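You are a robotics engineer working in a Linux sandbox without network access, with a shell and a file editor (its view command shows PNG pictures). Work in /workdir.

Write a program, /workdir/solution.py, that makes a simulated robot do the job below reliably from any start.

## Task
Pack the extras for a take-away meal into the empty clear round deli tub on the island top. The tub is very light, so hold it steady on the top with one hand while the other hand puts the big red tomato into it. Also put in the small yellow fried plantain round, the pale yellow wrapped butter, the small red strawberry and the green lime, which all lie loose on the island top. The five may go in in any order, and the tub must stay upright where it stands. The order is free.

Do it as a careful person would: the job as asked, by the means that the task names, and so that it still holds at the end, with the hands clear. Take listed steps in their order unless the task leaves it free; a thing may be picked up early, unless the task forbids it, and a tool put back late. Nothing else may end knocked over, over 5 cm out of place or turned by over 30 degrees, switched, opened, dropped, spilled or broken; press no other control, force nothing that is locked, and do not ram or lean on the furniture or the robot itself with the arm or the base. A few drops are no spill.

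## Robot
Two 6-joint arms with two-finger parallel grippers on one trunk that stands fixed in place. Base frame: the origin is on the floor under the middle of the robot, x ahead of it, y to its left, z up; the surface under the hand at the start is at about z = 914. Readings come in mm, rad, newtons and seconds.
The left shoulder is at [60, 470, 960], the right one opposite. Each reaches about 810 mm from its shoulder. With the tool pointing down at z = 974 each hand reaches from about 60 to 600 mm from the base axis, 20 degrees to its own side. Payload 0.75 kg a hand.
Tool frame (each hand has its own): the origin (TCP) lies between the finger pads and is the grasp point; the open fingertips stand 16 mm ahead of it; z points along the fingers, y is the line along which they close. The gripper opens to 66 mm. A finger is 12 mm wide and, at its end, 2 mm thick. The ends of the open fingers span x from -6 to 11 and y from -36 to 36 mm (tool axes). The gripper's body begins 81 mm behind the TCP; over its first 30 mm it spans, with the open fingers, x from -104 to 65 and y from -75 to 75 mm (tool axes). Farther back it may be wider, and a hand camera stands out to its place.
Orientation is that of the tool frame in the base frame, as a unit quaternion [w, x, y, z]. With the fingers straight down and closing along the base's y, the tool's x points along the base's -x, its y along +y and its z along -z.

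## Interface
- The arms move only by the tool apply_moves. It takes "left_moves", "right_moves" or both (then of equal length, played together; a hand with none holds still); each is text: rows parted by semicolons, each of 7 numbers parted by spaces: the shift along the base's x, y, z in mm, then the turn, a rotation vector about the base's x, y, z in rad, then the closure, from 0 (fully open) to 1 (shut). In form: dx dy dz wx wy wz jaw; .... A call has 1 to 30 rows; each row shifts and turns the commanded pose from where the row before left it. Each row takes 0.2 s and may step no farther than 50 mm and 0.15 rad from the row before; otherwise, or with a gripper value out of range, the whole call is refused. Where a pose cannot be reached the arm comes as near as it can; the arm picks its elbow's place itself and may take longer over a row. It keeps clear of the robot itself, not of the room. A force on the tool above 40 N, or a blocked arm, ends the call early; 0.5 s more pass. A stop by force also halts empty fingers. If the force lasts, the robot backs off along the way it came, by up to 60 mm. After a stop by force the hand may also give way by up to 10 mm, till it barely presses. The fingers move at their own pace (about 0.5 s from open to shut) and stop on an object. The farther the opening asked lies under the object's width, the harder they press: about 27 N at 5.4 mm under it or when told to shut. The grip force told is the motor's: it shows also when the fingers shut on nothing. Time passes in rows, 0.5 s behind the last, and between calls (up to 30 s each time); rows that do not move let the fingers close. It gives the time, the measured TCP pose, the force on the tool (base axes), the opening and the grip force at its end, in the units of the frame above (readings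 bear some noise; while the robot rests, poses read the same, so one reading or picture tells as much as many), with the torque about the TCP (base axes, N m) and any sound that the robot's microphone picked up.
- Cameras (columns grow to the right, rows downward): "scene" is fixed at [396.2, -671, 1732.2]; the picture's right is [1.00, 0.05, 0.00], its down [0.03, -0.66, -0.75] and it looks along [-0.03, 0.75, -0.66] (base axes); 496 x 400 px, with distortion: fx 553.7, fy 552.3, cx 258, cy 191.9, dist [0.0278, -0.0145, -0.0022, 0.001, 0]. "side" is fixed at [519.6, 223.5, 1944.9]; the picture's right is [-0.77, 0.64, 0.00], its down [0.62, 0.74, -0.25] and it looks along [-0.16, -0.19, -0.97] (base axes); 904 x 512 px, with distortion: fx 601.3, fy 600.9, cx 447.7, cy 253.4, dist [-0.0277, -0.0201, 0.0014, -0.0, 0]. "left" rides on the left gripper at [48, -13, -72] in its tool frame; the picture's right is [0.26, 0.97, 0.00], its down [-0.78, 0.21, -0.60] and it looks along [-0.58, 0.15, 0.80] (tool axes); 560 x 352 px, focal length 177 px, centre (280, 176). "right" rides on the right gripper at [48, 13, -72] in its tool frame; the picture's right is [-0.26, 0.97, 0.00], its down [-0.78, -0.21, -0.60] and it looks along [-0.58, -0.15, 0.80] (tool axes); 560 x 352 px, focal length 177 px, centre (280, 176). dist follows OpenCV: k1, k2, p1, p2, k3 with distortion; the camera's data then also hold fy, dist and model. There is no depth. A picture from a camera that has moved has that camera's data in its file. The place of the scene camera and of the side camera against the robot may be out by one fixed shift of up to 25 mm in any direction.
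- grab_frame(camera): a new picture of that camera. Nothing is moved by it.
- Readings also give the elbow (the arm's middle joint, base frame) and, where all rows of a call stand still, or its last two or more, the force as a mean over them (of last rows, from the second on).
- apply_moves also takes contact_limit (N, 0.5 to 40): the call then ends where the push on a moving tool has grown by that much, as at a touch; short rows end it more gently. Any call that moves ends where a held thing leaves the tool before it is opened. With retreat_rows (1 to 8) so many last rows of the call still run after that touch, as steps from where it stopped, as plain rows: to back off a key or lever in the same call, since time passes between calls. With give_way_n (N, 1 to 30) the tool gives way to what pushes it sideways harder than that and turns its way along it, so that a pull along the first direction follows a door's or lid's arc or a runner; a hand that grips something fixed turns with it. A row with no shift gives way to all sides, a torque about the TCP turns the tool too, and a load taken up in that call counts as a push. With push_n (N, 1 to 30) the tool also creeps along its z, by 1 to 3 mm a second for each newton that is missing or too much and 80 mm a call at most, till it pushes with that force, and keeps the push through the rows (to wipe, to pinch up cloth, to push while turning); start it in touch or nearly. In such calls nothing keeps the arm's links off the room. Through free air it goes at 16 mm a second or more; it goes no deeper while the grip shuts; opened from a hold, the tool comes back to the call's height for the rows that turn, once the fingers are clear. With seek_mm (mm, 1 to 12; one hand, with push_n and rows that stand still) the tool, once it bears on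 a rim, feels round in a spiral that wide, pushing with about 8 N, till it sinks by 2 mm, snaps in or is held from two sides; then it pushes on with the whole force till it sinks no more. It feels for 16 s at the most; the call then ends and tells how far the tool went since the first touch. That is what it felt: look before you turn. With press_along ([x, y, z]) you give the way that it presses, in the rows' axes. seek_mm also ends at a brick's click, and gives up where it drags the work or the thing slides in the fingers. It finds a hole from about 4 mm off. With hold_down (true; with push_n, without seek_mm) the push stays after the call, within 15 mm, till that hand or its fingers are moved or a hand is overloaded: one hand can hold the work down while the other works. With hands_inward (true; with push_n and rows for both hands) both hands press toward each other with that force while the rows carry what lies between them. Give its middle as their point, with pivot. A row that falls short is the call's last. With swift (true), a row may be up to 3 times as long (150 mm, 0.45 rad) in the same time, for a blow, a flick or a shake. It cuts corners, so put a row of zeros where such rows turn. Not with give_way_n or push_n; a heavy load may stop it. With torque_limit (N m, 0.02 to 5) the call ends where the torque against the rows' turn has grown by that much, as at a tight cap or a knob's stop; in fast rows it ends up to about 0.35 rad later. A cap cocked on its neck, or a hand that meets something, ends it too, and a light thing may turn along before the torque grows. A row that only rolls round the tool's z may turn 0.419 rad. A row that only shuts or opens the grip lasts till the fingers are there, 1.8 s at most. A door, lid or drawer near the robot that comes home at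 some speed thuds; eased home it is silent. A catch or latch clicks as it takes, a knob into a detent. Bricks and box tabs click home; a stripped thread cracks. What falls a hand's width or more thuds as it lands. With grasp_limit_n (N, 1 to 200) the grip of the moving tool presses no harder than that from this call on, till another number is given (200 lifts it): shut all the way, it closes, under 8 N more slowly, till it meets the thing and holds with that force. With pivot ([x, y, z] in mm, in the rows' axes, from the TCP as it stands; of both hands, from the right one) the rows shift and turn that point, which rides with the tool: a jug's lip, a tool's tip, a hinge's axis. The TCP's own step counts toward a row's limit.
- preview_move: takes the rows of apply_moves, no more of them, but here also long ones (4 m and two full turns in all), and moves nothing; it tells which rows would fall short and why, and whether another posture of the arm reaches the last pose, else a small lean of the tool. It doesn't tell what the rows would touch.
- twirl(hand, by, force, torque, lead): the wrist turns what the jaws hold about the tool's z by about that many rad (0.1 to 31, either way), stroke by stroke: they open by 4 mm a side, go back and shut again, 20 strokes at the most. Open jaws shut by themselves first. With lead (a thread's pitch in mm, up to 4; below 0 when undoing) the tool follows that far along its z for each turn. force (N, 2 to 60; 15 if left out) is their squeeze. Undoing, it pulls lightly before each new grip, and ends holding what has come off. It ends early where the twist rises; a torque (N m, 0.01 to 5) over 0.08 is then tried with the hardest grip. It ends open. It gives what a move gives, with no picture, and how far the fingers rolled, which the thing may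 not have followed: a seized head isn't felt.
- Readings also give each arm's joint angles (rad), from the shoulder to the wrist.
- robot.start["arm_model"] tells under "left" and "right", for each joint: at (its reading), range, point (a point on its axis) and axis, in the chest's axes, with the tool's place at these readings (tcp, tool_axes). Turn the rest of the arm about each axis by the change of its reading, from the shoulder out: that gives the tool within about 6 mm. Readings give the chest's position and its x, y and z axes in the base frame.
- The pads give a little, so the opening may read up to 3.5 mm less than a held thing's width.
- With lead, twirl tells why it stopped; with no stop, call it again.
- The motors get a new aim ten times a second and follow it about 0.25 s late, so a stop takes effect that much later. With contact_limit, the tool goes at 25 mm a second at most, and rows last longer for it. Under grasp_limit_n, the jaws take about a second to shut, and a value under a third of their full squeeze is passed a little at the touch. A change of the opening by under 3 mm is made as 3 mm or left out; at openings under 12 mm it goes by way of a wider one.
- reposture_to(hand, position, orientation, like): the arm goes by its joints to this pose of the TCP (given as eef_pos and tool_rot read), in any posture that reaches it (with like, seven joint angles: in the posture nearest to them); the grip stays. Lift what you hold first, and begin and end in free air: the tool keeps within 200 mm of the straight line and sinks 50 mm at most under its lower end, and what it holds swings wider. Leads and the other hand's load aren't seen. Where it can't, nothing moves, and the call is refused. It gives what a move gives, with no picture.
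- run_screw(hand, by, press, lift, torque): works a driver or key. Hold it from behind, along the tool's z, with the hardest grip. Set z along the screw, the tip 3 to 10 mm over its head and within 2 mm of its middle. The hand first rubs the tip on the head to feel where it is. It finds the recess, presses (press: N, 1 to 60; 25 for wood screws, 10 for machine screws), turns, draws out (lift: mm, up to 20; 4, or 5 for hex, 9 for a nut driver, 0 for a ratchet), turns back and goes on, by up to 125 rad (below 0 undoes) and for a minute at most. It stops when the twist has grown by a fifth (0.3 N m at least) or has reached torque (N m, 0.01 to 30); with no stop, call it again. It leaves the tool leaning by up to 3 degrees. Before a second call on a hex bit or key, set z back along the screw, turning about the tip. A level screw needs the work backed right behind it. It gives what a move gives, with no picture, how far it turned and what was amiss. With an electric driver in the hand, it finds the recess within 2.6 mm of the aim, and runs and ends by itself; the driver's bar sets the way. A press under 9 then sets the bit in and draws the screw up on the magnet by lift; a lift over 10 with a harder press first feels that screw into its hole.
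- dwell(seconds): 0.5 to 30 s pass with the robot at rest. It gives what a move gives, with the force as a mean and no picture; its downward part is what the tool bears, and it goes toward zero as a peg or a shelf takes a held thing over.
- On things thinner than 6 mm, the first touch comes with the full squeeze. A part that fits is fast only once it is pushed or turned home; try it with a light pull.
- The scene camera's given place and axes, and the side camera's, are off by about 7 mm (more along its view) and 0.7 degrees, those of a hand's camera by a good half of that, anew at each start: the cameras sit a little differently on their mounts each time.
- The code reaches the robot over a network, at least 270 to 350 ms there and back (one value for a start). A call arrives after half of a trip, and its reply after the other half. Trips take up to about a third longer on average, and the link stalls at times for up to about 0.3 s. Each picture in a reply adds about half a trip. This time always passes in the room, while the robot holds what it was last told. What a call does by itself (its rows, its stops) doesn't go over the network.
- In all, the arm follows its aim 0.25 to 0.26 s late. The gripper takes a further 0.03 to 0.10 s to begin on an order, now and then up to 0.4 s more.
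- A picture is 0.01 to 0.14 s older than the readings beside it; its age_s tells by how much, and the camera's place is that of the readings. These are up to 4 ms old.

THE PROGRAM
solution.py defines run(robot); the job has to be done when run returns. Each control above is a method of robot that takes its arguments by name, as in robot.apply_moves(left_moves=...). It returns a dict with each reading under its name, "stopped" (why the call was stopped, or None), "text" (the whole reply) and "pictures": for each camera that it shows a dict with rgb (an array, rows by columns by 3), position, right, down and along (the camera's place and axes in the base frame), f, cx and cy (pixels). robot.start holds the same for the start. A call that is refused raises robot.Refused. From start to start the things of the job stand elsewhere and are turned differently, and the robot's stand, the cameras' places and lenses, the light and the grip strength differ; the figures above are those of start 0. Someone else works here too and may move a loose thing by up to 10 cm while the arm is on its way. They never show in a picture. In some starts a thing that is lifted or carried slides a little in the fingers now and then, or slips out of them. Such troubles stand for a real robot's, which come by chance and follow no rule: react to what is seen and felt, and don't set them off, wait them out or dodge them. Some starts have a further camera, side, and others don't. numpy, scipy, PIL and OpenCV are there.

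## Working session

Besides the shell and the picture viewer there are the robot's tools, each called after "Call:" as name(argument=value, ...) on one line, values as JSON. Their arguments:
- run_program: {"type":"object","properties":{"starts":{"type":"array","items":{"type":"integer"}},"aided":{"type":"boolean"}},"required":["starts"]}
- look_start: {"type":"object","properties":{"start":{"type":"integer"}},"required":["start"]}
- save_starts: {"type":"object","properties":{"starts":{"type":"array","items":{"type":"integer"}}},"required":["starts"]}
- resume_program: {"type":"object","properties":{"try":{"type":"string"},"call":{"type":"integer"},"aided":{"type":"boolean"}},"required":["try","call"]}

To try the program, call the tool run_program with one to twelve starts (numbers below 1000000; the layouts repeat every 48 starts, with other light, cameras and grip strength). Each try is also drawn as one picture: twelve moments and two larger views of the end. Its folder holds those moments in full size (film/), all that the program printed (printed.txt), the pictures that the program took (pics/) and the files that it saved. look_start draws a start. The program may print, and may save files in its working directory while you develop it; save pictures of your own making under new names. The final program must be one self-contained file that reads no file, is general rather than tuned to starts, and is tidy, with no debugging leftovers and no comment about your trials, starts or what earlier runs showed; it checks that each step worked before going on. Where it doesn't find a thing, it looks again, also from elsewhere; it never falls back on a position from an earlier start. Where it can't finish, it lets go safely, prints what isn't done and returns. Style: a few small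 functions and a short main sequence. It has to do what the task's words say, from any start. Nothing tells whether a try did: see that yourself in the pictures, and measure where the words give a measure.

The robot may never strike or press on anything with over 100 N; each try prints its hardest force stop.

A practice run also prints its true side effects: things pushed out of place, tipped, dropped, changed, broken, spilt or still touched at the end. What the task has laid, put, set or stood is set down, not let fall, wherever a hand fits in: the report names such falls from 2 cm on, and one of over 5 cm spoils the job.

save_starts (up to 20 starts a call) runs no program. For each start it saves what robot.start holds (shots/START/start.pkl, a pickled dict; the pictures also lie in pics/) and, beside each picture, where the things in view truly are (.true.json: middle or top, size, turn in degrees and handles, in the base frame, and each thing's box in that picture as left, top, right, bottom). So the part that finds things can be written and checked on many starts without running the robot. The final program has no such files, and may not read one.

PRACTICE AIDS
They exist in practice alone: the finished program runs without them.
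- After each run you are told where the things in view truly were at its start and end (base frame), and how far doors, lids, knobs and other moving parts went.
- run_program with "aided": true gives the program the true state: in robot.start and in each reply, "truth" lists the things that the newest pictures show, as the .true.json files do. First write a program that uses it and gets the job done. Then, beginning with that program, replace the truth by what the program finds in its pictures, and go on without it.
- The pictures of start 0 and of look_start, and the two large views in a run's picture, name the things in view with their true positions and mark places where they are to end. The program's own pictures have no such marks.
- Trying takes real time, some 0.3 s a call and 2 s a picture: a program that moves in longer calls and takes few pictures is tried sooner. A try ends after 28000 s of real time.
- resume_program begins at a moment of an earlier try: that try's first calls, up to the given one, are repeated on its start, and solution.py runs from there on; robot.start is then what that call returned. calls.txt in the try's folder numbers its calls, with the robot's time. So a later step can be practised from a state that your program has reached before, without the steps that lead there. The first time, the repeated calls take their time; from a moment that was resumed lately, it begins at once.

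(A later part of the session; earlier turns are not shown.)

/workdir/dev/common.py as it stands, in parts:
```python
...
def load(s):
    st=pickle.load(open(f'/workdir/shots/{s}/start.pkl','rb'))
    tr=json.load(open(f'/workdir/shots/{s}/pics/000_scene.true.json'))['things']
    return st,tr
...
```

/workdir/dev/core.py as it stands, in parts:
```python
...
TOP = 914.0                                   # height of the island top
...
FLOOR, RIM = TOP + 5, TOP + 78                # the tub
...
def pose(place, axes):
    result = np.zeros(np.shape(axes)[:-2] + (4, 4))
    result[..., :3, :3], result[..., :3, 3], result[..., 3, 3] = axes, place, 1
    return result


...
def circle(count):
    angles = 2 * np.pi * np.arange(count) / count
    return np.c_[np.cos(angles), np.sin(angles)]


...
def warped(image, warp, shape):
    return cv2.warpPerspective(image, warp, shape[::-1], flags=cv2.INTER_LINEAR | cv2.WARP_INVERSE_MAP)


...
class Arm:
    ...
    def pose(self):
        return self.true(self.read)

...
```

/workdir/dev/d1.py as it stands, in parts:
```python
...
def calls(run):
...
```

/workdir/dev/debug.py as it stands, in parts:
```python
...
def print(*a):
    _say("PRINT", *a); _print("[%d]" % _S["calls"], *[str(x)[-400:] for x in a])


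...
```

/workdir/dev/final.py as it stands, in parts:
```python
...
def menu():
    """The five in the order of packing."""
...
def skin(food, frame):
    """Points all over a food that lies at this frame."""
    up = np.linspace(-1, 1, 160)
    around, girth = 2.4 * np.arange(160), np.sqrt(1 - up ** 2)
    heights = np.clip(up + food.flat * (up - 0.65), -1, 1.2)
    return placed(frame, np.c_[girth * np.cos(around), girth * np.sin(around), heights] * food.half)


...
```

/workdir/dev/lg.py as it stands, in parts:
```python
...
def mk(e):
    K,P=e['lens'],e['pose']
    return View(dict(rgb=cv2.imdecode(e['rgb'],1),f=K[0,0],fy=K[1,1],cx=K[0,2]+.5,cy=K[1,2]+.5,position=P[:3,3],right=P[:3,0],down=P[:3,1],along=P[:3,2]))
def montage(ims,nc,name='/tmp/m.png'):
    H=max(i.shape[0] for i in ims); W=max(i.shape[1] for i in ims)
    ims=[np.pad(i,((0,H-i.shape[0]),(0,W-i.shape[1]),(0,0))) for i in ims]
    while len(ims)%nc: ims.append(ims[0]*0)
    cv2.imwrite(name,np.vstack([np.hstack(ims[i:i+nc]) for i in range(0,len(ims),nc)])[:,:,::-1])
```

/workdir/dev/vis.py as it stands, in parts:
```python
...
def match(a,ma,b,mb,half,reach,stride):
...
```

```bash
cd /workdir/dev; python3 e7.py 034 029 028; cat e8.py; cat debug.py
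```

```text
strawberry [-0.3, -0.2, -0.2, -0.1, -0.1, -0.1, 0.0, 0.0, 0.0, 0.0, 0.0, 0.0, 0.0, 0.0, 0.0, 0.0, 0.0, 0.0, 0.0, 0.0, 0.0, 0.0, 0.0, 0.0, 0.0, 0.0, 0.1, 0.1, 0.2, 0.2, 0.3, 0.4]
tomato [-0.3, -0.1, -0.1, -0.1, 0.0, 0.0, 0.0, 0.0, 0.0, 0.0, 0.0, 0.0, 0.1, 0.1, 0.1, 0.1, 0.1, 0.2, 0.2, 0.3, 0.5, 0.5, 0.5, 0.5, 0.6, 1.8, 2.1, 3.2, 3.9, 4.9, 5.0, 5.1]
butter [-63.7, -2.4, -0.8, -0.8, -0.5, -0.3, -0.3, -0.3, -0.3, -0.2, -0.2, -0.1, -0.1, -0.1, -0.1, -0.1, -0.1, -0.1, 0.0, 0.0, 0.0, 0.0, 0.0, 0.0, 0.0, 0.0, 0.0, 0.0, 0.3, 1.4]
lime [-0.3, -0.3, -0.3, -0.2, -0.2, -0.1, -0.1, -0.1, -0.1, -0.1, -0.1, 0.0, 0.0, 0.0, 0.0, 0.0, 0.0, 0.0, 0.0, 0.0, 0.0, 0.0, 0.0, 0.0, 0.1, 0.1, 0.1, 0.1, 0.2, 0.3, 0.3, 0.3]
plantain [-0.3, -0.3, -0.2, -0.2, -0.2, -0.1, -0.1, -0.1, -0.1, -0.1, -0.1, -0.1, 0.0, 0.0, 0.0, 0.0, 0.0, 0.0, 0.0, 0.0, 0.0, 0.0, 0.0, 0.1, 0.1, 0.1, 0.2, 0.2, 0.2, 0.2, 0.3, 0.3, 0.4]
029_196 | s r30 b -24 z17 | t r15 b 152 z28 | b r408 b 116 z213 t 94 | l r26 b -32 z52 | p r27 b-129 z57 t 33
034_212 | s r26 b -69 z15 | t r12 b 114 z28 | b r22 b-100 z72 t 96 | l r26 b 115 z73 | p r35 b  16 z90 t 61
034_192 | s r27 b -24 z17 | t r17 b-173 z28 | b r13 b  39 z68 t 70 | l r33 b 173 z90 | p r34 b -83 z88 t 56
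034_189 | s r29 b-102 z17 | t r14 b 141 z28 | b r19 b -96 z73 t 64 | l r26 b  97 z70 | p r38 b  33 z90 t 32
034_219 | s r27 b -24 z17 | t r13 b 153 z28 | b r24 b -73 z73 t 94 | l r28 b 113 z71 | p r39 b  46 z89 t 30
029_180 | s r29 b -65 z17 | t r11 b  90 z28 | b r15 b  79 z73 t106 | l r37 b-109 z88 | p r35 b -35 z83 t 48
028_146 | s r29 b  -2 z17 | t r18 b 164 z28 | b r24 b -48 z67 t 86 | l r28 b 125 z73 | p r31 b-151 z87 t 34
028_141 | s r29 b -96 z19 | t r17 b 126 z29 | b r22 b   8 z77 t 92 | l r28 b-172 z66 | p r38 b-110 z87 t 41
029_200 | s r27 b -54 z20 | t r13 b 138 z28 | b r21 b -59 z61 t101 | l r30 b 172 z86 | p r33 b  85 z85 t 49
028_164 | s r27 b   2 z16 | t r11 b-139 z33 | b r21 b  49 z84 t 61 | l r29 b -88 z73 | p r27 b 172 z68 t 26
028_148 | s r27 b -96 z17 | t r17 b 118 z28 | b r22 b -72 z65 t 88 | l r30 b 163 z73 | p r33 b  76 z84 t 18
028_152 | s r30 b -60 z18 | t r14 b 146 z28 | b r17 b -50 z67 t 64 | l r31 b 158 z71 | p r32 b  79 z83 t 74
034_214 | s r25 b -29 z17 | t r13 b 180 z28 | b r24 b  35 z55 t135 | l r28 b-105 z68 | p r33 b 134 z82 t 26
029_189 | s r25 b -56 z19 | t r15 b  79 z28 | b r26 b-111 z75 t101 | l r27 b 112 z70 | p r34 b  37 z81 t 53
028_144 | s r28 b-109 z18 | t r16 b  43 z28 | b r19 b-177 z68 t 81 | l r25 b -23 z70 | p r32 b  70 z81 t 46
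029_175 | s r26 b -16 z17 | t r15 b 152 z28 | b r21 b   8 z78 t 48 | l r28 b-131 z74 | p r30 b 130 z70 t 18
028_161 | s r25 b-143 z19 | t r15 b  62 z28 | b r23 b-155 z69 t105 | l r26 b  16 z70 | p r31 b 111 z78 t 58
034_170 | s r26 b  28 z15 | t r13 b 180 z32 | b r26 b -39 z68 t 78 | l r28 b 113 z77 | p r30 b-136 z68 t 98
028_159 | s r31 b -86 z19 | t r17 b 130 z28 | b r24 b -19 z56 t120 | l r29 b 178 z72 | p r31 b  94 z77 t 13
029_209 | s r28 b-136 z19 | t r13 b  48 z28 | b r25 b-171 z69 t105 | l r29 b -14 z76 | p r29 b  88 z64 t 14
029_194 | s r28 b-105 z17 | t r15 b 143 z28 | b r23 b  -7 z55 t117 | l r27 b-178 z76 | p r28 b  92 z73 t117
029_185 | s r29 b -65 z17 | t r14 b 159 z34 | b r24 b  -2 z60 t140 | l r31 b-148 z75 | p r31 b 119 z68 t 14
34 mean [17. 28. 70. 69. 70.] sd [ 2.  2. 27. 14. 19.]
max [ 31.  31.  66.  68.  69.  72.  72.  73.  73.  74.  74.  75.  75.  76.  76.  77.  77.  78.  78.  81.  81.  82.  83.  84.  84.  86.  87.  87.  88.  89.  90.  90.  90. 213.]
# per food: state at release and after
import pickle,sys,glob,re,numpy as np
np.set_printoptions(precision=0,suppress=True,linewidth=220)
food=sys.argv[1]; rows=[]
for run in sorted(sum([glob.glob('/workdir/runs/'+a+'*') for a in sys.argv[2:]],[]),key=lambda r:(r.split('_')[0],int(r.split('start')[1]))):
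    start,C=pickle.load(open(run+'/calls.pkl','rb'))
    L=open(run+'/log.txt').read().split('\n')
    num=lambda l:int(re.match(r'\[ *(\d+)',l).group(1))
    cur=None; last=None
    for k,l in enumerate(L):
        if '== pack' in l: cur=l.split()[-1]
        if '-- put_in' in l and cur==food: last=k
    low=[l for l in L[last:] if 'lowered' in l][0]; n0=num(low)
    n1=num([l for l in L[last:] if 'check_packed' in l][0])+3
    def st(n,f=food):
        T=C[n-1][3]; p=np.array(T[f]['centre'])-[*T['deli tub']['centre'][:2],914]
        return np.hypot(*p[:2]),np.degrees(np.arctan2(p[1],p[0])),p[2],T[f]['tilt']
    a,b,c=st(n0),st(n1),st(len(C)); ang=np.array(re.findall(r'\[([^\]]*)\]',low)[2].split(),float)
    mx=max(st(len(C),f)[2] for f in ('butter','lime','plantain'))
    rows.append((mx,'%-7s lean%3.0f rel r%2.0f z%3.0f t%3d | rest r%2.0f db%4.0f z%2.0f t%3d opp%4.0f | end r%2.0f z%2.0f | max %d'%(run.split('/')[-1].replace('start',''),np.hypot(*ang[:2]),a[0],a[2],a[3],b[0],(b[1]-a[1]+180)%360-180,b[2],b[3],abs((b[1]-st(n1,'tomato')[1])%360-180),c[0],c[2],mx)))
for r in sorted(rows): print(r[1])


# ================================================================ development only
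import pickle as _pickle, time as _time, traceback as _tb, functools as _ft
np.set_printoptions(precision=1, suppress=True, linewidth=220)
_CALLS = []
_T, _LOG, _S = {}, [], dict(calls=0, t=0, job=None)


class _Robot:
    def __init__(s, robot):
        s._r = robot; s.start = robot.start; s.Refused = robot.Refused; s._note(robot.start)

    def _note(s, reply):
        for t in reply.get("truth") or []:
            for key in ("deli tub", "tomato", "strawberry", "butter", "lime", "plantain"):
                if key in t["name"]: _T[key] = t
        _S["t"] = reply.get("time_s", _S["t"])

    def __getattr__(s, name):
        def call(**k):
            _S["calls"] += 1
            reply = getattr(s._r, name)(**k); s._note(reply)
            _CALLS.append((name, k, {a: b for a, b in reply.items() if a not in ("pictures", "truth")}, dict(_T)))
            if name == "grab_frame" and k["camera"] != "scene" and _S["job"]:
                arm = [a for a in _S["job"].arms if a.side == k["camera"]][0]
                _S["creep"] = np.array(reply["pictures"][arm.side]["position"]) - (arm.read @ _S.setdefault("m" + arm.side, _S["m0"][arm.side]))[:3, 3]
            if reply.get("stopped"): _say("STOPPED", reply["stopped"][:150], *[(reply[s + "_eef_pos"], reply[s + "_contact_force"]) for s in ("left", "right") if s + "_moves" in k])
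            for line in reply.get("text", "").split("\n"):
                if any(w in line.lower() for w in ("short", "sound", "thud", "heard", "itself")): _say("TEXT", line[:200])
            return reply
        return call


_OUT = open("log.txt", "w")
_print = print


def _say(*a): _print("[%3d %3.0fs]" % (_S["calls"], _S["t"]), *a, flush=True, file=_OUT)


def print(*a):
    _say("PRINT", *a); _print("[%d]" % _S["calls"], *[str(x)[-400:] for x in a])


def _state(job):
    tub = np.array(_T["deli tub"]["centre"][:2]) if _T else None
    if job.tub is None: return
    out = "tub %s" % job.tub + ("" if tub is None else " err %s tilt %s" % (job.tub - tub, _T["deli tub"]["tilt"]))
    for f in job.foods:
        if f.frame is None: out += " | %s None" % f.name[:4]; continue
        out += " | %s " % f.name[:4]
        if f.packed: out += "IN%s" % np.round(f.frame[:3, 3] - [*job.tub, TOP])
        if f.name in _T:
            c = np.array(_T[f.name]["centre"])
            out += ("true%s" % (c - [*tub, TOP])) if f.packed else "e%s" % np.round(f.frame[:3, 3] - c)
        elif not f.packed: out += "%s" % np.round(f.frame[:3, 3])
    _say(out)


def _wrap(cls, name, before=None, after=None):
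    plain = getattr(cls, name)

    @_ft.wraps(plain)
    def call(*a, **k):
        if before: before(*a, **k)
        result = plain(*a, **k)
        if after: after(result, *a, **k)
        return result
    setattr(cls, name, call)


def _names(a): return [getattr(x, "side", None) or getattr(x, "name", "") for x in a]


def _keep(view, tag):
    job = _S["job"]
    _LOG.append(dict(tag=tag, call=_S["calls"], rgb=cv2.imencode(".png", view.rgb)[1], lens=view.lens, view=view, truth=dict(_T),
                     hands=[(a.pose, a.width, a.load and a.load.name, a.grip, a.mount) for a in job.arms] if job else None,
                     foods={f.name: (None if f.frame is None else f.frame.copy(), f.packed) for f in job.foods} if job else None,
                     tub=job and job.tub))


def _settle():
    for entry in _LOG:
        if "view" in entry: entry["pose"] = entry.pop("view").pose


_wrap(Job, "__init__", after=lambda r, job, robot: _S.update(job=job, m0={a.side: np.linalg.inv(a.read) @ View(robot.start["pictures"][a.side]).pose for a in job.arms}))
for _n in ("pack", "pick", "set_down", "hold_tub", "put_in", "check_packed", "free_hands", "tuck_in"):
    if hasattr(Job, _n): _wrap(Job, _n, before=lambda job, *a, n=_n, **k: (_settle(), _say("==" if n in ("pack", "free_hands") else "--", n, *_names(a))))
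for _n in ("survey", "check_packed"):
    _wrap(Job, _n, after=lambda r, job, *a: _state(job))
_wrap(Job, "scene", after=lambda v, job: _keep(v, "scene"))
_wrap(Arm, "snap", after=lambda v, arm: _keep(v, arm.side))
_wrap(Job, "survey", before=lambda job, s: _say("== survey"),
      after=lambda r, job, s: _S.setdefault("top", (np.float16(job.top.grey), np.float16(job.top.weight), job.top.bare, job.scene_pose)))
_wrap(TopMap, "place", after=lambda r, top, view, *a: None if r else _say("NOT PLACED"))
_wrap(Arm, "trust", before=lambda arm, view: _S.update(e=arm.error),
      after=lambda r, arm, view: _say("   look", arm.side, "jump", arm.error[:3, 3] - _S["e"][:3, 3], np.degrees(turn_of(_S["e"][:3, :3].T @ arm.error[:3, :3]))))
_wrap(Arm, "lower", after=lambda r, arm, target, *a: _say("   lowered", arm.side, target[:3, 3] - [*_S["job"].tub, TOP], "ang", np.degrees(tool_angles(target[:3, :3])).round(), "err", arm.pose[:3, 3] - target[:3, 3], np.degrees(turn_of(arm.pose[:3, :3] @ target[:3, :3].T)), "F %.0f" % np.linalg.norm(_CALLS[-1][2][arm.side + "_contact_force"]),
      *(["load", (arm.pose @ arm.grip)[:3, 3] - [*_S["job"].tub, TOP], "true", np.array(_T[arm.load.name]["centre"]) - [*_T["deli tub"]["centre"][:2], TOP] if _T else ""] if arm.load else [])))
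_wrap(Arm, "open_to", after=lambda r, arm, w: w < 66 and _say("   jaw", arm.side, "%.1f" % w, "->", arm.width, _CALLS[-1][2][arm.side + "_grasp_force"]))
_wrap(Job, "follow", after=lambda r, job, f, views: _say("   follow", f.name, "moved %.1f agree %.2f" % (r, f.agreement(f.frame, views)), f.frame[:3, 3] - (_T[f.name]["centre"] if _T else 0)))
_wrap(Job, "find_tub", after=lambda r, job, views, *a: _say("   tub moved %.1f" % r, job.tub - (_T["deli tub"]["centre"][:2] if _T else 0), "tilt", _T and (_T["deli tub"]["tilt"], _T["deli tub"]["yaw"], _T["deli tub"]["centre"]),
      ["%.1f/%.1f" % (e[tuple(np.int32(job.tub - [MAP_X, MAP_Y]))], e.max()) for e in _S.pop("ev")]))
_plain_evidence = tub_evidence


def tub_evidence(*a):
    e = _plain_evidence(*a); _S.setdefault("ev", []).append(e); return e


_plain_run = run


def run(robot):
    t0 = _time.time()
    try:
        _plain_run(_Robot(robot))
    except Exception:
        print(_tb.format_exc())
    _settle()
    _say("end; cpu %.0f real %.0f" % (_time.process_time(), _time.time() - t0))
    _pickle.dump((_LOG, _S.get("top")), open("log.pkl", "wb"))
    _pickle.dump((robot.start, _CALLS), open("calls.pkl", "wb"))

_wrap(Arm, "move", after=lambda r, arm, t, pace=30, fine=False: pace <= 20 and _say("     moved err", arm.pose[:3, 3] - t[:3, 3], "slack", arm.slack))
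_wrap(Food, "agreement", after=lambda r, f, frame, views: len(views) == 1 and _say("   between %.2f" % r))

_wrap(Arm, "move", after=lambda r, arm, t, pace=30, fine=False: pace == 7 and not arm.load and arm.width < 20 and _T and _say("     PRESS tip %.0f" % (placed(arm.pose, np.array([[0, 0, 16.]]))[0, 2] - TOP), "F", np.array(_CALLS[-1][2][arm.side + "_contact_force"])))
```

```bash
cd /workdir/dev; python3 e8.py lime 034 028; python3 e8.py plantain 034 028; cat pk.py pk2.py | head -150
```

```text
028_143 lean 38 rel r29 z 87 t 64 | rest r27 db  69 z67 t145 opp 143 | end r27 z66 | max 66
028_140 lean 54 rel r32 z 92 t 92 | rest r29 db  18 z68 t 68 opp 103 | end r29 z68 | max 68
034_260 lean 68 rel r28 z100 t 44 | rest r28 db  69 z67 t113 opp 164 | end r28 z67 | max 72
034_180 lean 36 rel r30 z 85 t 80 | rest r26 db  18 z75 t 67 opp  98 | end r26 z73 | max 73
034_200 lean 43 rel r29 z 90 t 82 | rest r26 db -30 z73 t 72 opp 176 | end r25 z73 | max 73
028_142 lean 14 rel r30 z 78 t 29 | rest r29 db  -0 z74 t 35 opp 159 | end r29 z74 | max 74
034_196 lean 45 rel r28 z 80 t 33 | rest r30 db  10 z74 t 37 opp 131 | end r30 z74 | max 74
028_147 lean 55 rel r30 z 86 t 28 | rest r30 db  -5 z73 t 25 opp 132 | end r30 z73 | max 75
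028_159 lean 62 rel r28 z 85 t 61 | rest r29 db  -4 z72 t 66 opp 132 | end r29 z72 | max 77
034_170 lean 30 rel r30 z 87 t 57 | rest r30 db   3 z87 t 62 opp 121 | end r28 z77 | max 77
028_161 lean 14 rel r26 z 78 t 28 | rest r26 db   4 z72 t 34 opp 126 | end r26 z70 | max 78
028_144 lean 18 rel r27 z 81 t 49 | rest r25 db  -6 z70 t 46 opp 111 | end r25 z70 | max 81
034_214 lean 51 rel r28 z 88 t 93 | rest r27 db   1 z70 t 84 opp 117 | end r28 z68 | max 82
028_152 lean 51 rel r33 z 95 t 35 | rest r31 db  20 z71 t114 opp 169 | end r31 z71 | max 83
028_148 lean 39 rel r33 z 91 t 72 | rest r29 db -15 z74 t 68 opp 140 | end r30 z73 | max 84
028_164 lean 55 rel r27 z 88 t 77 | rest r29 db  -0 z73 t 90 opp 128 | end r29 z73 | max 84
028_141 lean 49 rel r30 z 88 t 43 | rest r28 db -46 z65 t 14 opp 113 | end r28 z66 | max 87
028_146 lean 45 rel r28 z 84 t 87 | rest r29 db  19 z74 t113 opp 143 | end r28 z73 | max 87
034_219 lean 32 rel r30 z 83 t 93 | rest r27 db  -6 z71 t 71 opp 136 | end r28 z71 | max 89
034_189 lean 19 rel r28 z 86 t 48 | rest r26 db  -4 z71 t 52 opp 144 | end r26 z70 | max 90
034_192 lean 32 rel r32 z 90 t 55 | rest r34 db  -5 z93 t 58 opp 166 | end r33 z90 | max 90
034_212 lean 41 rel r36 z103 t  8 | rest r26 db  21 z74 t 97 opp 172 | end r26 z73 | max 90
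028_143 lean 52 rel r28 z101 t 56 | rest r30 db  12 z66 t 16 opp 126 | end r30 z66 | max 66
028_140 lean 25 rel r31 z 89 t 24 | rest r29 db  -4 z65 t 13 opp 159 | end r29 z65 | max 68
034_260 lean 57 rel r33 z115 t 95 | rest r198 db  42 z18 t 94 opp 151 | end r198 z18 | max 72
034_180 lean 36 rel r34 z100 t 36 | rest r30 db  -9 z66 t 21 opp 163 | end r30 z66 | max 73
034_200 lean 49 rel r29 z 88 t 70 | rest r31 db   3 z75 t 72 opp  87 | end r30 z64 | max 73
028_142 lean 43 rel r33 z 90 t 56 | rest r27 db  12 z60 t 29 opp  88 | end r27 z60 | max 74
034_196 lean 61 rel r36 z 92 t 60 | rest r30 db   4 z72 t109 opp 141 | end r29 z70 | max 74
028_147 lean 25 rel r30 z 75 t 25 | rest r30 db   0 z75 t 24 opp 126 | end r30 z75 | max 75
028_159 lean 21 rel r33 z 87 t 39 | rest r31 db  -3 z77 t 13 opp 143 | end r31 z77 | max 77
034_170 lean 60 rel r31 z 94 t 59 | rest r30 db  -9 z74 t 77 opp 150 | end r30 z68 | max 77
028_161 lean 37 rel r37 z 90 t 38 | rest r31 db   3 z78 t 58 opp 131 | end r31 z78 | max 78
028_144 lean 40 rel r34 z 85 t 47 | rest r32 db  12 z81 t 46 opp 153 | end r32 z81 | max 81
034_214 lean 46 rel r32 z 84 t 39 | rest r32 db   0 z84 t 39 opp 136 | end r33 z82 | max 82
028_152 lean 44 rel r28 z 93 t 65 | rest r32 db  -1 z83 t 74 opp 113 | end r32 z83 | max 83
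028_148 lean 35 rel r33 z 91 t 20 | rest r33 db  -9 z84 t 18 opp 138 | end r33 z84 | max 84
028_164 lean 54 rel r31 z 86 t  5 | rest r27 db   3 z68 t 26 opp 130 | end r27 z68 | max 84
028_141 lean 33 rel r35 z 88 t 49 | rest r38 db   2 z87 t 41 opp  55 | end r38 z87 | max 87
028_146 lean 29 rel r32 z 89 t 30 | rest r31 db   1 z87 t 34 opp 135 | end r31 z87 | max 87
034_219 lean 36 rel r38 z 98 t 45 | rest r41 db  -3 z90 t 28 opp  69 | end r39 z89 | max 89
034_189 lean 31 rel r39 z 91 t 50 | rest r39 db   2 z93 t 48 opp  77 | end r38 z90 | max 90
034_192 lean 58 rel r30 z102 t 57 | rest r35 db  27 z90 t 61 opp  83 | end r34 z88 | max 90
034_212 lean 53 rel r35 z 95 t 56 | rest r38 db -16 z92 t 60 opp  83 | end r35 z90 | max 90
import numpy as np, sys, time
from scipy.spatial.transform import Rotation as Rt
np.set_printoptions(precision=0,suppress=True,linewidth=200)
def fib(n):
    z=np.linspace(-1,1,n+2)[1:-1]; a=2.39996*np.arange(n); r=np.sqrt(1-z*z); return np.c_[r*np.cos(a),r*np.sin(a),z]
U=fib(200)
def sq(h,p): return U/(np.abs(U)**p).sum(1)[:,None]**(1/p)*h
def tomato():
    r=np.hypot(U[:,0],U[:,1]); P=U/((r**2.5+np.abs(U[:,2])**2.5)**(1/2.5))[:,None]*[29.3,28.5,24.5]
    P[:,:2]*=(1+0.08*np.minimum(P[:,2]-6,0)/24)[:,None]; return P
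def butter():
    return np.load("/workdir/dev/butter_pts.npy")+[0,0,6]
def butter0():
    P=sq(np.array([37,24.5,31]),2.15); P[:,:2]*=(1-0.10*np.maximum(P[:,2]+8,0)/31)[:,None]; return P
a=np.arange(8)*np.pi/4; b=np.arange(12)*np.pi/6
SH=dict(T=tomato(),B=butter(),L=U*[21.5,24.5,20.5],P=np.array([[19*np.cos(t),19*np.sin(t),z] for t in a for z in (-14,14)]),
  S=np.array([[r*np.cos(t),r*np.sin(t),z] for t in b for r,z in((10,-13),(13,-6),(12,3),(7,10),(2,13))]))
MASS=dict(T=90,B=50,L=45,P=25,S=10)
D=np.float32(fib(1500))
def rad(z): return 41+(np.minimum(z,78)-5)*11/73
WALL=np.array([[np.cos(t),np.sin(t),0] for t in np.arange(24)*np.pi/12])
RING=np.r_[[np.r_[52*w[:2],78] for w in np.array([[np.cos(t),np.sin(t),0] for t in np.arange(72)*np.pi/36])]]
def relax(names,C,R,iters=500,g=0.02,free=None,lock=(),weights=None,noise=0.0,rng=None):
    C=[c.copy() for c in C]; R=[r.copy() for r in R]; n=len(names); V=np.zeros((n,6))
    for it in range(iters):
        P=[SH[k]@r.T for k,r in zip(names,R)]
        S=[np.float32(p)@D.T for p in P]; hi=[s.max(0)+D@c for s,c in zip(S,C)]; lo=[s.min(0)+D@c for s,c in zip(S,C)]
        F=np.zeros((n,6)); pen=0
        for i in range(n):
            F[i,2]-=g*(weights(names[i],C[i][2]) if weights else MASS[names[i]]/40)
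            W=P[i]+C[i]; r=np.hypot(W[:,0],W[:,1])+1e-9
            d=np.where(W[:,2]<80,r-rad(W[:,2]),np.minimum(r-52-(W[:,2]-80)*1.0,9)); m=d>0
            if m.any():
                nn=np.c_[-W[m,:2]/r[m,None],np.where(W[m,2]<80,.15,1.)]; f=nn*(d[m]*d[m].max()/d[m].sum())[:,None]
                F[i,:3]+=f.sum(0); F[i,3:]+=np.cross(P[i][m],f).sum(0); pen=max(pen,d.max())
            d=5-W[:,2]; m=d>0
            if m.any():
                f=np.outer(d[m]*d[m].max()/d[m].sum(),[0,0,1]); F[i,:3]+=f.sum(0); F[i,3:]+=np.cross(P[i][m],f).sum(0)
            for j in range(i):
                o=hi[j]-lo[i]; k=o.argmin()
                if o[k]>0:
                    f=D[k]*o[k]; pi=P[i][S[i][:,k].argmin()]; pj=P[j][S[j][:,k].argmax()]; pen=max(pen,o[k])
                    F[i,:3]+=f; F[i,3:]+=np.cross(pi,f); F[j,:3]-=f; F[j,3:]-=np.cross(pj,f)
        V=0.85*V+0.15*F*[1,1,1,1/400,1/400,1/400]
        if noise: V+=noise*(1-it/iters)*rng.normal(size=V.shape)*[1,1,1,.05,.05,.05]
        for i in range(n):
            C[i]=C[i]+V[i,:3]
            if names[i] not in lock: R[i]=Rt.from_rotvec(V[i,3:]).as_matrix()@R[i]
    return C,R,pen
def show(names,C,R): return ' '.join('%s%s/%d,%d'%(k,c,np.degrees(np.arccos(min(1,abs(r[2,2])))),np.degrees(np.arcsin(min(1,abs(r[2,0]))))) for k,c,r in sorted(zip(names,C,R),key=lambda e:e[1][2]))
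if __name__=='__main__':
    rng=np.random.default_rng(int(sys.argv[1])); t0=time.time(); out=[]
    while time.time()-t0<float(sys.argv[2]):
        names=list('TBLPS'); C=[np.r_[rng.uniform(-20,20,2),rng.uniform(20,75)] for k in names]
        R=[Rt.random(random_state=rng).as_matrix() if rng.random()<.5 else Rt.from_rotvec([0,0,rng.uniform(0,7)]).as_matrix() for k in names]
        C,R,pen=relax(names,C,R,700,0.25,weights=lambda k,z:np.clip(np.exp((z-65)/15),0.2,2),noise=0.05,rng=rng)
        out.append((max(c[2] for c in C),pen,show(names,C,R)))
    out.sort()
    print(len(out),np.percentile([o[0] for o in out],[10,25,50,75,90]))
    for o in out[:22]: print('%.0f %.1f %s'%o)
exec(open('pk.py').read().split("if __name__")[0])
# small DEM with friction
INERT=dict(T=300,B=380,L=200,P=150,S=70)
def dem(names,C,R,mu,steps=450,mem=None):
    n=len(names); V=np.zeros((n,6)); m=np.array([MASS[k]/40 for k in names]); I=m*np.array([INERT[k] for k in names]); g=0.012; K=0.12
    mem={} if mem is None else mem
    for it in range(steps):
        P=[SH[k]@r.T for k,r in zip(names,R)]
        S=[np.float32(p)@D.T for p in P]; hi=[s.max(0)+D@c for s,c in zip(S,C)]; lo=[s.min(0)+D@c for s,c in zip(S,C)]
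        F=np.zeros((n,6)); F[:,2]=-g*m; con=[]
        for i in range(n):
            W=P[i]+C[i]; r=np.hypot(W[:,0],W[:,1])+1e-9
            d=np.where(W[:,2]<78,r-rad(W[:,2]),r-52-(W[:,2]-78)*1.0)
            if d.max()>0:
                sec=np.int32((np.arctan2(W[:,1],W[:,0])+np.pi)/(np.pi/4))
                for s in set(sec[d>0]):
                    k=np.where(sec==s,d,-1).argmax(); nn=np.r_[-W[k,:2]/r[k],.15 if W[k,2]<78 else 1.]; ln=np.linalg.norm(nn)
                    con.append(((i,'w',s),i,-1,W[k],nn/ln,d[k]/ln))
            d=5-W[:,2]
            if d.max()>0:
                w=np.maximum(d,0); con.append(((i,'f'),i,-1,w@W/w.sum(),np.array([0,0,1.]),d.max()))
            for j in range(i):
                o=hi[j]-lo[i]; k=o.argmin()
                if o[k]>0:
                    wi=np.exp(-(S[i][:,k]-S[i][:,k].min())/.7); wj=np.exp((S[j][:,k]-S[j][:,k].max())/.7)
                    pi=wi@P[i]/wi.sum()+C[i]; pj=wj@P[j]/wj.sum()+C[j]
                    p=pj if names[i]=='P' else pi if names[j]=='P' else (pi+pj)/2
                    con.append(((i,j),i,j,p,np.float64(D[k]),o[k]))
        new={}
        for key,i,j,p,nn,d in con:
            v=V[i,:3]+cr(V[i,3:],p-C[i]); me=m[i]
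            if j>=0: v=v-V[j,:3]-cr(V[j,3:],p-C[j]); me=min(me,m[j])
            me=max(min(me,1),.4); vn=v@nn; fn=max(K*me*d-0.25*me*vn,0); vt=v-vn*nn
            s=mem.get(key,0)+vt; s=s-(s@nn)*nn; ft=-0.3*K*me*s-0.06*me*vt; l=np.linalg.norm(ft)
            if l>mu*fn: ft*=mu*fn/l; s=-ft/(0.3*K*me)
            new[key]=s; f=fn*nn+ft
            F[i,:3]+=f; F[i,3:]+=cr(p-C[i],f)
            if j>=0: F[j,:3]-=f; F[j,3:]-=cr(p-C[j],f)
        mem=new
        V=0.995*V+np.c_[F[:,:3]/m[:,None],F[:,3:]/I[:,None]]; V[:,3:]*=0.99
        for i in range(n): C[i]=C[i]+V[i,:3]; R[i]=Rt.from_rotvec(V[i,3:]).as_matrix()@R[i]
        if it>80 and np.abs(V*[1,1,1,20,20,20]).max()<0.006: break
    return mem
def cr(a,b): return np.array([a[1]*b[2]-a[2]*b[1],a[2]*b[0]-a[0]*b[2],a[0]*b[1]-a[1]*b[0]])
UPD=D[:,2]>0.02
def rest(k,r,xy,names,C,R):
    P=SH[k]@r.T; W=P[:,:2]+xy; rr=np.hypot(*W.T)
    z=(np.interp(rr,[41,52,60],[5,78,86])-P[:,2]).max(); lo=(P@D.T).min(0)+D[:,:2]@xy
    for kk,c,q in zip(names,C,R):
        hi=HI[kk]
        if (hi[~UPD&(D[:,2]>-.02)]-lo[~UPD&(D[:,2]>-.02)]).min()>0: z=max(z,((hi-lo)[UPD]/D[UPD,2]).min())
    return z
LOW=dict(S=32,P=36,L=42,T=64,B=55)
def trial(order,rng,mu,ttilt=0,noise=2.0):
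    global HI
    names,C,R=[],[],[]; mem={}
    for k in order:
        HI={kk:(SH[kk]@q.T@D.T).max(0)+D@c for kk,c,q in zip(names,C,R)}
        best=None
        for a in rng.uniform(0,1)+np.arange(24)*np.pi/12:
            u=np.array([np.cos(a),np.sin(a)]); r=Rt.from_rotvec([0,0,a+np.pi/2]).as_matrix()
            if k=='T': r=r@Rt.from_rotvec([np.radians(ttilt),0,0]).as_matrix()
            ext=((SH[k]@r.T)[:,:2]@u).max()
            for rr in np.array([40,43,46,49,52])-ext:
                z=rest(k,r,u*rr,names,C,R); c=max(z,LOW[k]-12)-0.5*rr+rng.normal()*1.0
                if best is None or c<best[0]: best=(c,u*rr,r)
        xy=best[1]+rng.normal(size=2)*noise; r=Rt.from_rotvec(rng.normal(size=3)*.15).as_matrix()@best[2]
        z=max(rest(k,r,xy,names,C,R)+4,LOW[k])
        names.append(k); C.append(np.r_[xy,z]); R.append(r); mem=dem(names,C,R,mu,mem=mem)
    return max(c[2] for c in C),show(names,C,R)
if __name__=='__main__':
    mu=float(sys.argv[1]); N=int(sys.argv[2])
    for spec in sys.argv[3:]:
        order,t=spec[:5],int(spec[5:] or 0); rng=np.random.default_rng(0); t0=time.time()
        out=sorted(trial(order,rng,mu,t) for _ in range(N))
        print(spec,'mu',mu,np.array([o[0] for o in out]),'%.0fs'%(time.time()-t0)); print('     ',out[1][1]); print('     ',out[N//2][1],flush=True)
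```

View /workdir/start0/pics/000_scene.png

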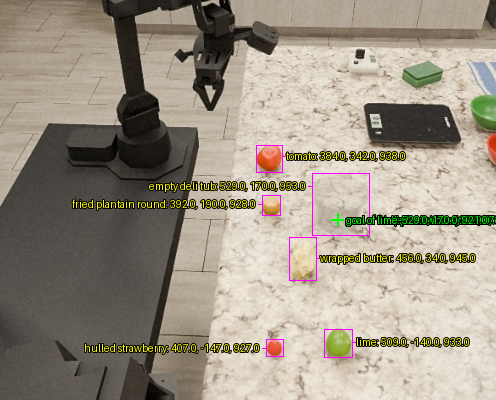

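```bash
cd /workdir/dev; nproc; free -g | head -2; cat build.sh; cat lg.py | head -60; cat endview.py; python3 - <<'E'
import pickle
s,C=pickle.load(open('/workdir/runs/034_start189/calls.pkl','rb'))
print(C[-1][3]['butter'])
L,top=pickle.load(open('/workdir/runs/034_start189/log.pkl','rb'))
print([(e['tag'],e['call']) for e in L])
E
grep -n "==\|--" ../runs/034_start189/log.txt | tail -22
```

```text
2
               total        used        free      shared  buff/cache   available
Mem:               3           0           3           0           0           3
#!/bin/sh
cd /workdir/dev
cat core.py find.py plan.py job.py > final.py
if [ "$1" = final ]; then cp final.py ../solution.py; else cat final.py debug.py $1 > ../solution.py; fi
python3 -m py_compile ../solution.py && wc -l final.py; rm -rf ../__pycache__
exec(open('/workdir/dev/core.py').read()+open('/workdir/dev/find.py').read()+open('/workdir/dev/plan.py').read())
import pickle,time,glob,sys
np.set_printoptions(precision=1,suppress=True,linewidth=200)
def loadlog(run):
    d=sorted(glob.glob(f'/workdir/runs/{run}*'))[0]
    log,(grey,weight,bare,sp)=pickle.load(open(d+'/log.pkl','rb'))
    top=TopMap(); top.grey,top.weight,top.bare=np.float32(grey),np.float32(weight),bare; top.known=np.float32(top.weight>0)
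    top.veins=(blurred(top.grey,top.known,1.2)-blurred(top.grey,top.known,6))*top.known
    for e in log:
        if e['tag']=='first': e['pose']=sp
    return log,top
def mk(e):
    K,P=e['lens'],e['pose']
    return View(dict(rgb=cv2.imdecode(e['rgb'],1),f=K[0,0],fy=K[1,1],cx=K[0,2]+.5,cy=K[1,2]+.5,position=P[:3,3],right=P[:3,0],down=P[:3,1],along=P[:3,2]))
def montage(ims,nc,name='/tmp/m.png'):
    H=max(i.shape[0] for i in ims); W=max(i.shape[1] for i in ims)
    ims=[np.pad(i,((0,H-i.shape[0]),(0,W-i.shape[1]),(0,0))) for i in ims]
    while len(ims)%nc: ims.append(ims[0]*0)
    cv2.imwrite(name,np.vstack([np.hstack(ims[i:i+nc]) for i in range(0,len(ims),nc)])[:,:,::-1])
import sys, glob, json, re, numpy as np, cv2
# crops round the tub from the last pictures of a run
def crop(png, point, half=75, size=320):
    d=json.load(open(png[:-4]+'.json'))
    im=cv2.imread(png)
    R=np.c_[d['right'],d['down'],d['along']]
    s=(np.array(point)-np.array(d['position']))@R
    if s[2]<20: return None
    u,v=d['f']*s[0]/s[2]+d['cx'], d['f']*s[1]/s[2]+d['cy']
    r=d['f']*half/s[2]
    if not(0<u<im.shape[1] and 0<v<im.shape[0]): return None
    M=np.array([[2*r/size,0,u-r],[0,2*r/size,v-r]])
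    out=cv2.warpAffine(im,M,(size,size),flags=cv2.INTER_CUBIC|cv2.WARP_INVERSE_MAP)
    cv2.putText(out,png.split('/')[-3][-8:]+' '+png.split('/')[-1][:-4],(3,14),0,0.45,(255,0,0),1)
    return out
rows=[]
args=sys.argv[2:]
for a in args:
    run,x,y=a.split(',')
    pics=sorted(glob.glob(f'/workdir/runs/{run}/pics/*.png'))
    sc=[i for i,p in enumerate(pics) if 'scene' in p]
    sel=[pics[sc[-1]]]+[pics[sc[-2]-1]]+pics[sc[-1]+1:]
    cs=[c for c in (crop(p,[float(x),float(y),985],85) for p in sel) if c is not None]
    cs=[cs[0],cs[1],cs[3] if len(cs)>3 else cs[-1],cs[-2]]
    rows.append(np.hstack(cs))
cv2.imwrite(sys.argv[1],np.vstack(rows))
{'name': 'wrapped butter', 'centre': [506.0, 83.0, 987.0], 'size': [75.0, 50.0, 62.0], 'yaw': 65.0, 'tilt': 64, 'foot_top_z': [933.0, 1040.0]}
[('scene', 1), ('left', 3), ('left', 5), ('left', 7), ('left', 9), ('right', 12), ('right', 14), ('right', 16), ('right', 18), ('left', 21), ('scene', 22), ('left', 24), ('left', 31), ('scene', 32), ('left', 44), ('scene', 45), ('left', 47), ('scene', 48), ('left', 50), ('right', 61), ('scene', 62), ('left', 71), ('right', 91), ('scene', 92), ('left', 96), ('scene', 97), ('left', 99), ('left', 109), ('scene', 110), ('left', 122), ('scene', 123), ('right', 126), ('scene', 127), ('right', 129), ('right', 137), ('left', 149), ('scene', 150), ('left', 152), ('left', 160), ('scene', 161), ('left', 171), ('scene', 172), ('left', 174), ('scene', 175), ('left', 177), ('left', 185), ('scene', 186), ('left', 200), ('scene', 201), ('left', 203), ('left', 214), ('scene', 215), ('scene', 220), ('left', 222), ('left', 224), ('left', 226), ('left', 228), ('right', 231), ('right', 233), ('right', 235), ('right', 237)]
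39:[ 45  82s] -- pick left tomato
51:[ 56 102s] -- hold_tub right left
62:[ 68 126s] -- put_in left 
76:[ 87 162s] -- check_packed right tomato
80:[ 92 172s] == pack butter
81:[ 92 172s] -- pick left butter
94:[106 200s] -- put_in left 
104:[118 221s] -- check_packed left butter
108:[123 233s] == pack lime
109:[123 233s] -- pick right lime
120:[134 255s] -- set_down right
129:[145 273s] -- pick left lime
140:[157 293s] -- put_in left 
150:[169 312s] -- check_packed left lime
154:[172 315s] == pack plantain
155:[172 315s] -- pick left plantain
166:[182 336s] -- put_in left 
178:[196 359s] -- check_packed left plantain
182:[201 370s] -- tuck_in left plantain
195:[212 394s] -- check_packed left plantain
199:[215 398s] == free_hands
201:[219 409s] == survey
```

```bash
cd /workdir/dev; cat > g1.py <<'E'
# look pictures after each of the last foods, turned so that the butter is at the top, with the estimates
exec(open('lg.py').read())
import re
ims=[]
M={f.name:f for f in menu()}
COL=dict(butter=(255,0,255),lime=(0,0,255),plantain=(255,0,0),tomato=(0,255,255),strawberry=(0,0,0))
for run in sys.argv[1:]:
    d=sorted(glob.glob(f'/workdir/runs/{run}*'))[0]
    log,_=pickle.load(open(d+'/log.pkl','rb')); L=open(d+'/log.txt').read().split('\n')
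    num=lambda l:int(re.match(r'\[ *(\d+)',l).group(1))
    cs=[(num(l),l.split()[-1]) for l in L if 'check_packed' in l]
    order=[]
    for n,f in cs:
        if f in('butter','lime','plantain') and f not in [o[1] for o in order]: order.append((n,f))
    for n,f in order:
        k=[i for i,e in enumerate(log) if e['call']>n and e['tag']!='scene'][0]
        e=log[k]; nxt=log[min(k+2,len(log)-1)]; v=mk(e); tub=nxt['tub']
        # virtual camera looking straight at the tub
        eye=v.pose[:3,3]; z=np.r_[tub,RIM]-eye; dist=np.linalg.norm(z); z/=dist
        x=np.cross(z,[1,0,0]); x/=np.linalg.norm(x); y=np.cross(z,x); S=300; F=dist*S/150
        K=np.array([[F,0,S/2],[0,F,S/2],[0,0,1]]); R=np.c_[x,y,z]
        im=warped(v.rgb,v.lens@v.pose[:3,:3].T@R@np.linalg.inv(K),(S,S)).copy()
        def px(p): q=(p-eye)@R@K.T; return np.int32(q[:,:2]/q[:,2:])
        cv2.polylines(im,[px(np.c_[tub+52*circle(60),np.full(60,RIM)])],True,(0,0,0),1)
        for name,(fr,pk) in nxt['foods'].items():
            if pk and name!='strawberry':
                cv2.polylines(im,[cv2.convexHull(px(skin(M[name],fr)))],True,COL[name],1)
                T=nxt['truth']; c=np.array(T[name]['centre'])-[*T['deli tub']['centre'][:2],0]+[*tub,0]
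                cv2.drawMarker(im,tuple(map(int,px(c[None])[0])),COL[name],0,8); cv2.circle(im,tuple(map(int,px(fr[None,:3,3])[0])),2,COL[name],-1)
                if name==f: cv2.putText(im,'%s z%d/%d'%(run[-3:]+f[0],fr[2,3]-TOP,c[2]-TOP),(3,14),0,0.5,(0,0,255),1)
        ims.append(im)
montage(ims,6 if len(ims)>9 else 3)
E
python3 g1.py 034_start189 034_start219 034_start212 028_start146 028_start141 028_start148 028_start152 034_start214
```

```text
(no output)
```

View /tmp/m.png

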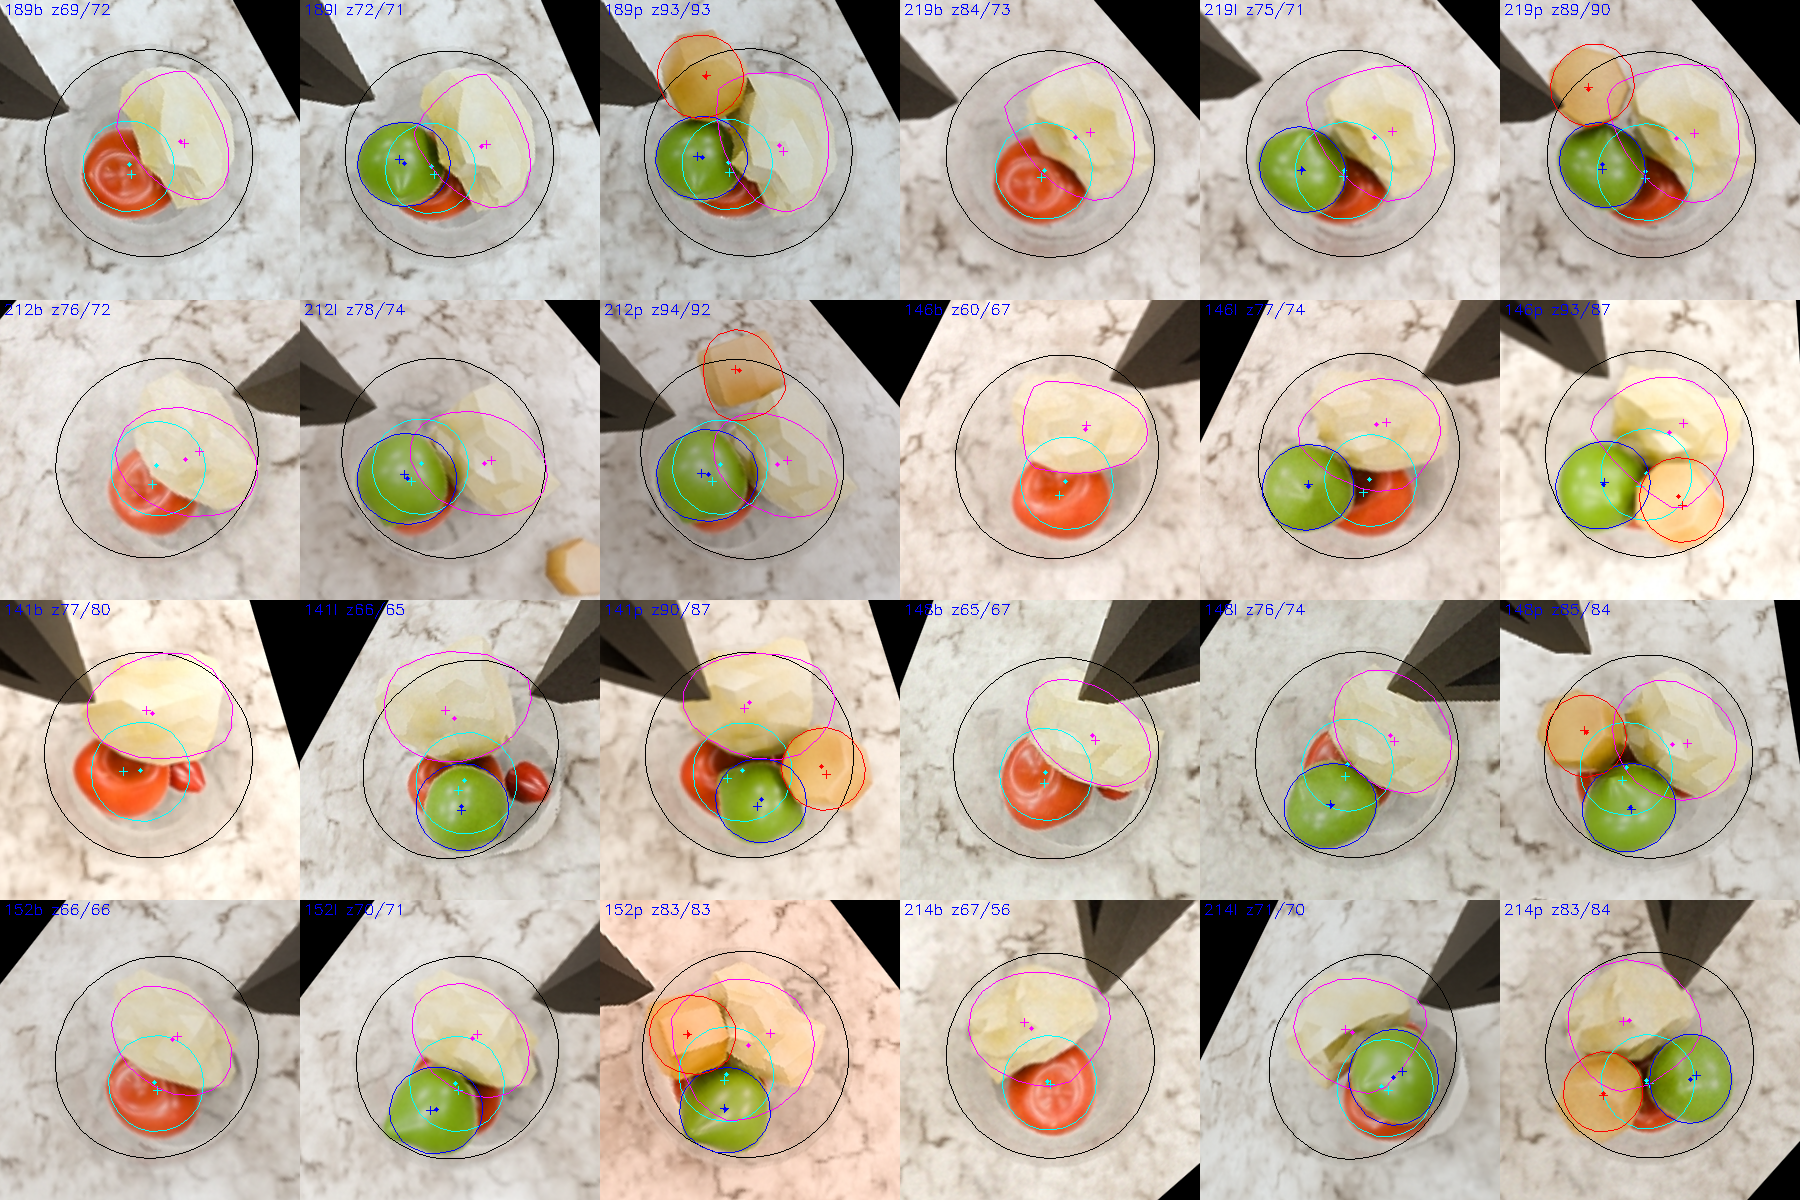

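```bash
cd /workdir/dev; ./build.sh; cat p1.py | head -40; ls /tmp/st_* | wc -l; (time python3 sim2.py final.py "range(48)" > /tmp/a0.txt) 2>&1 | grep real & (python3 sim2.py final.py "range(48)" "ORDER='STBPL'" > /tmp/a1.txt); wait; tail -1 /tmp/a0.txt /tmp/a1.txt 2>/dev/null || (tail -n1 /tmp/a0.txt; tail -n1 /tmp/a1.txt)
```

```text
1149 final.py
exec(open('core.py').read()+open('find.py').read()+open('plan.py').read())
from common import load
import sys,time
np.set_printoptions(precision=2,suppress=True,linewidth=200)
class R: pass
def setup(s):
    st,tr=load(s); r=R(); r.start=st
    arms=[Arm(r,'left'),Arm(r,'right')]
    foods=menu()
    import json,glob
    T={}
    for fn in glob.glob(f'/workdir/shots/{s}/pics/*.true.json'):
        for t in json.load(open(fn))['things']: T[t['name']]=t
    for f in foods:
        t=[t for n,t in T.items() if f.name in n][0]
        f.frame=pose([*t['centre'][:2],TOP+f.half[2]],turn(np.radians(t['yaw']+90)*UP))
    return arms,foods,np.array(T['empty deli tub']['centre'][:2])
if __name__=='__main__':
  for s in map(int,sys.argv[1:]):
    arms,foods,tub=setup(s)
    print('start',s,[int(np.linalg.norm(tub-a.shoulder[:2])) for a in arms])
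    f=foods[1]; H=relief(tub,foods[2:])
    for a in arms:
        if np.linalg.norm(tub-a.shoulder[:2])>700: continue
        low=Lowering(a,f,pose(f.in_hand,np.eye(3)),tub,H); b=arms[a is arms[0]]
        hold,c=plan_hold(b,low); tool,c2=low.best(hold)
        print('  ',a.side,'free %.1f held %.1f'%(low.best()[1],c2),hold[1],tool_angles(hold[0][:3,:3]),hold[0][:3,3]-[*tub,TOP],'strain',b.strain(hold[0][None]),'put',tool_angles(tool[:3,:3]),(tool@low.grip)[:3,3]-[*tub,TOP])
48
real	3m14.219s
MEAN [74. 72. 72.] mean max 78.3 max pct 25/50/75/90/100 [74. 77. 81. 87. 91.]
MEAN [74. 77. 66.] mean max 79.2 max pct 25/50/75/90/100 [75. 79. 81. 87. 90.]
```

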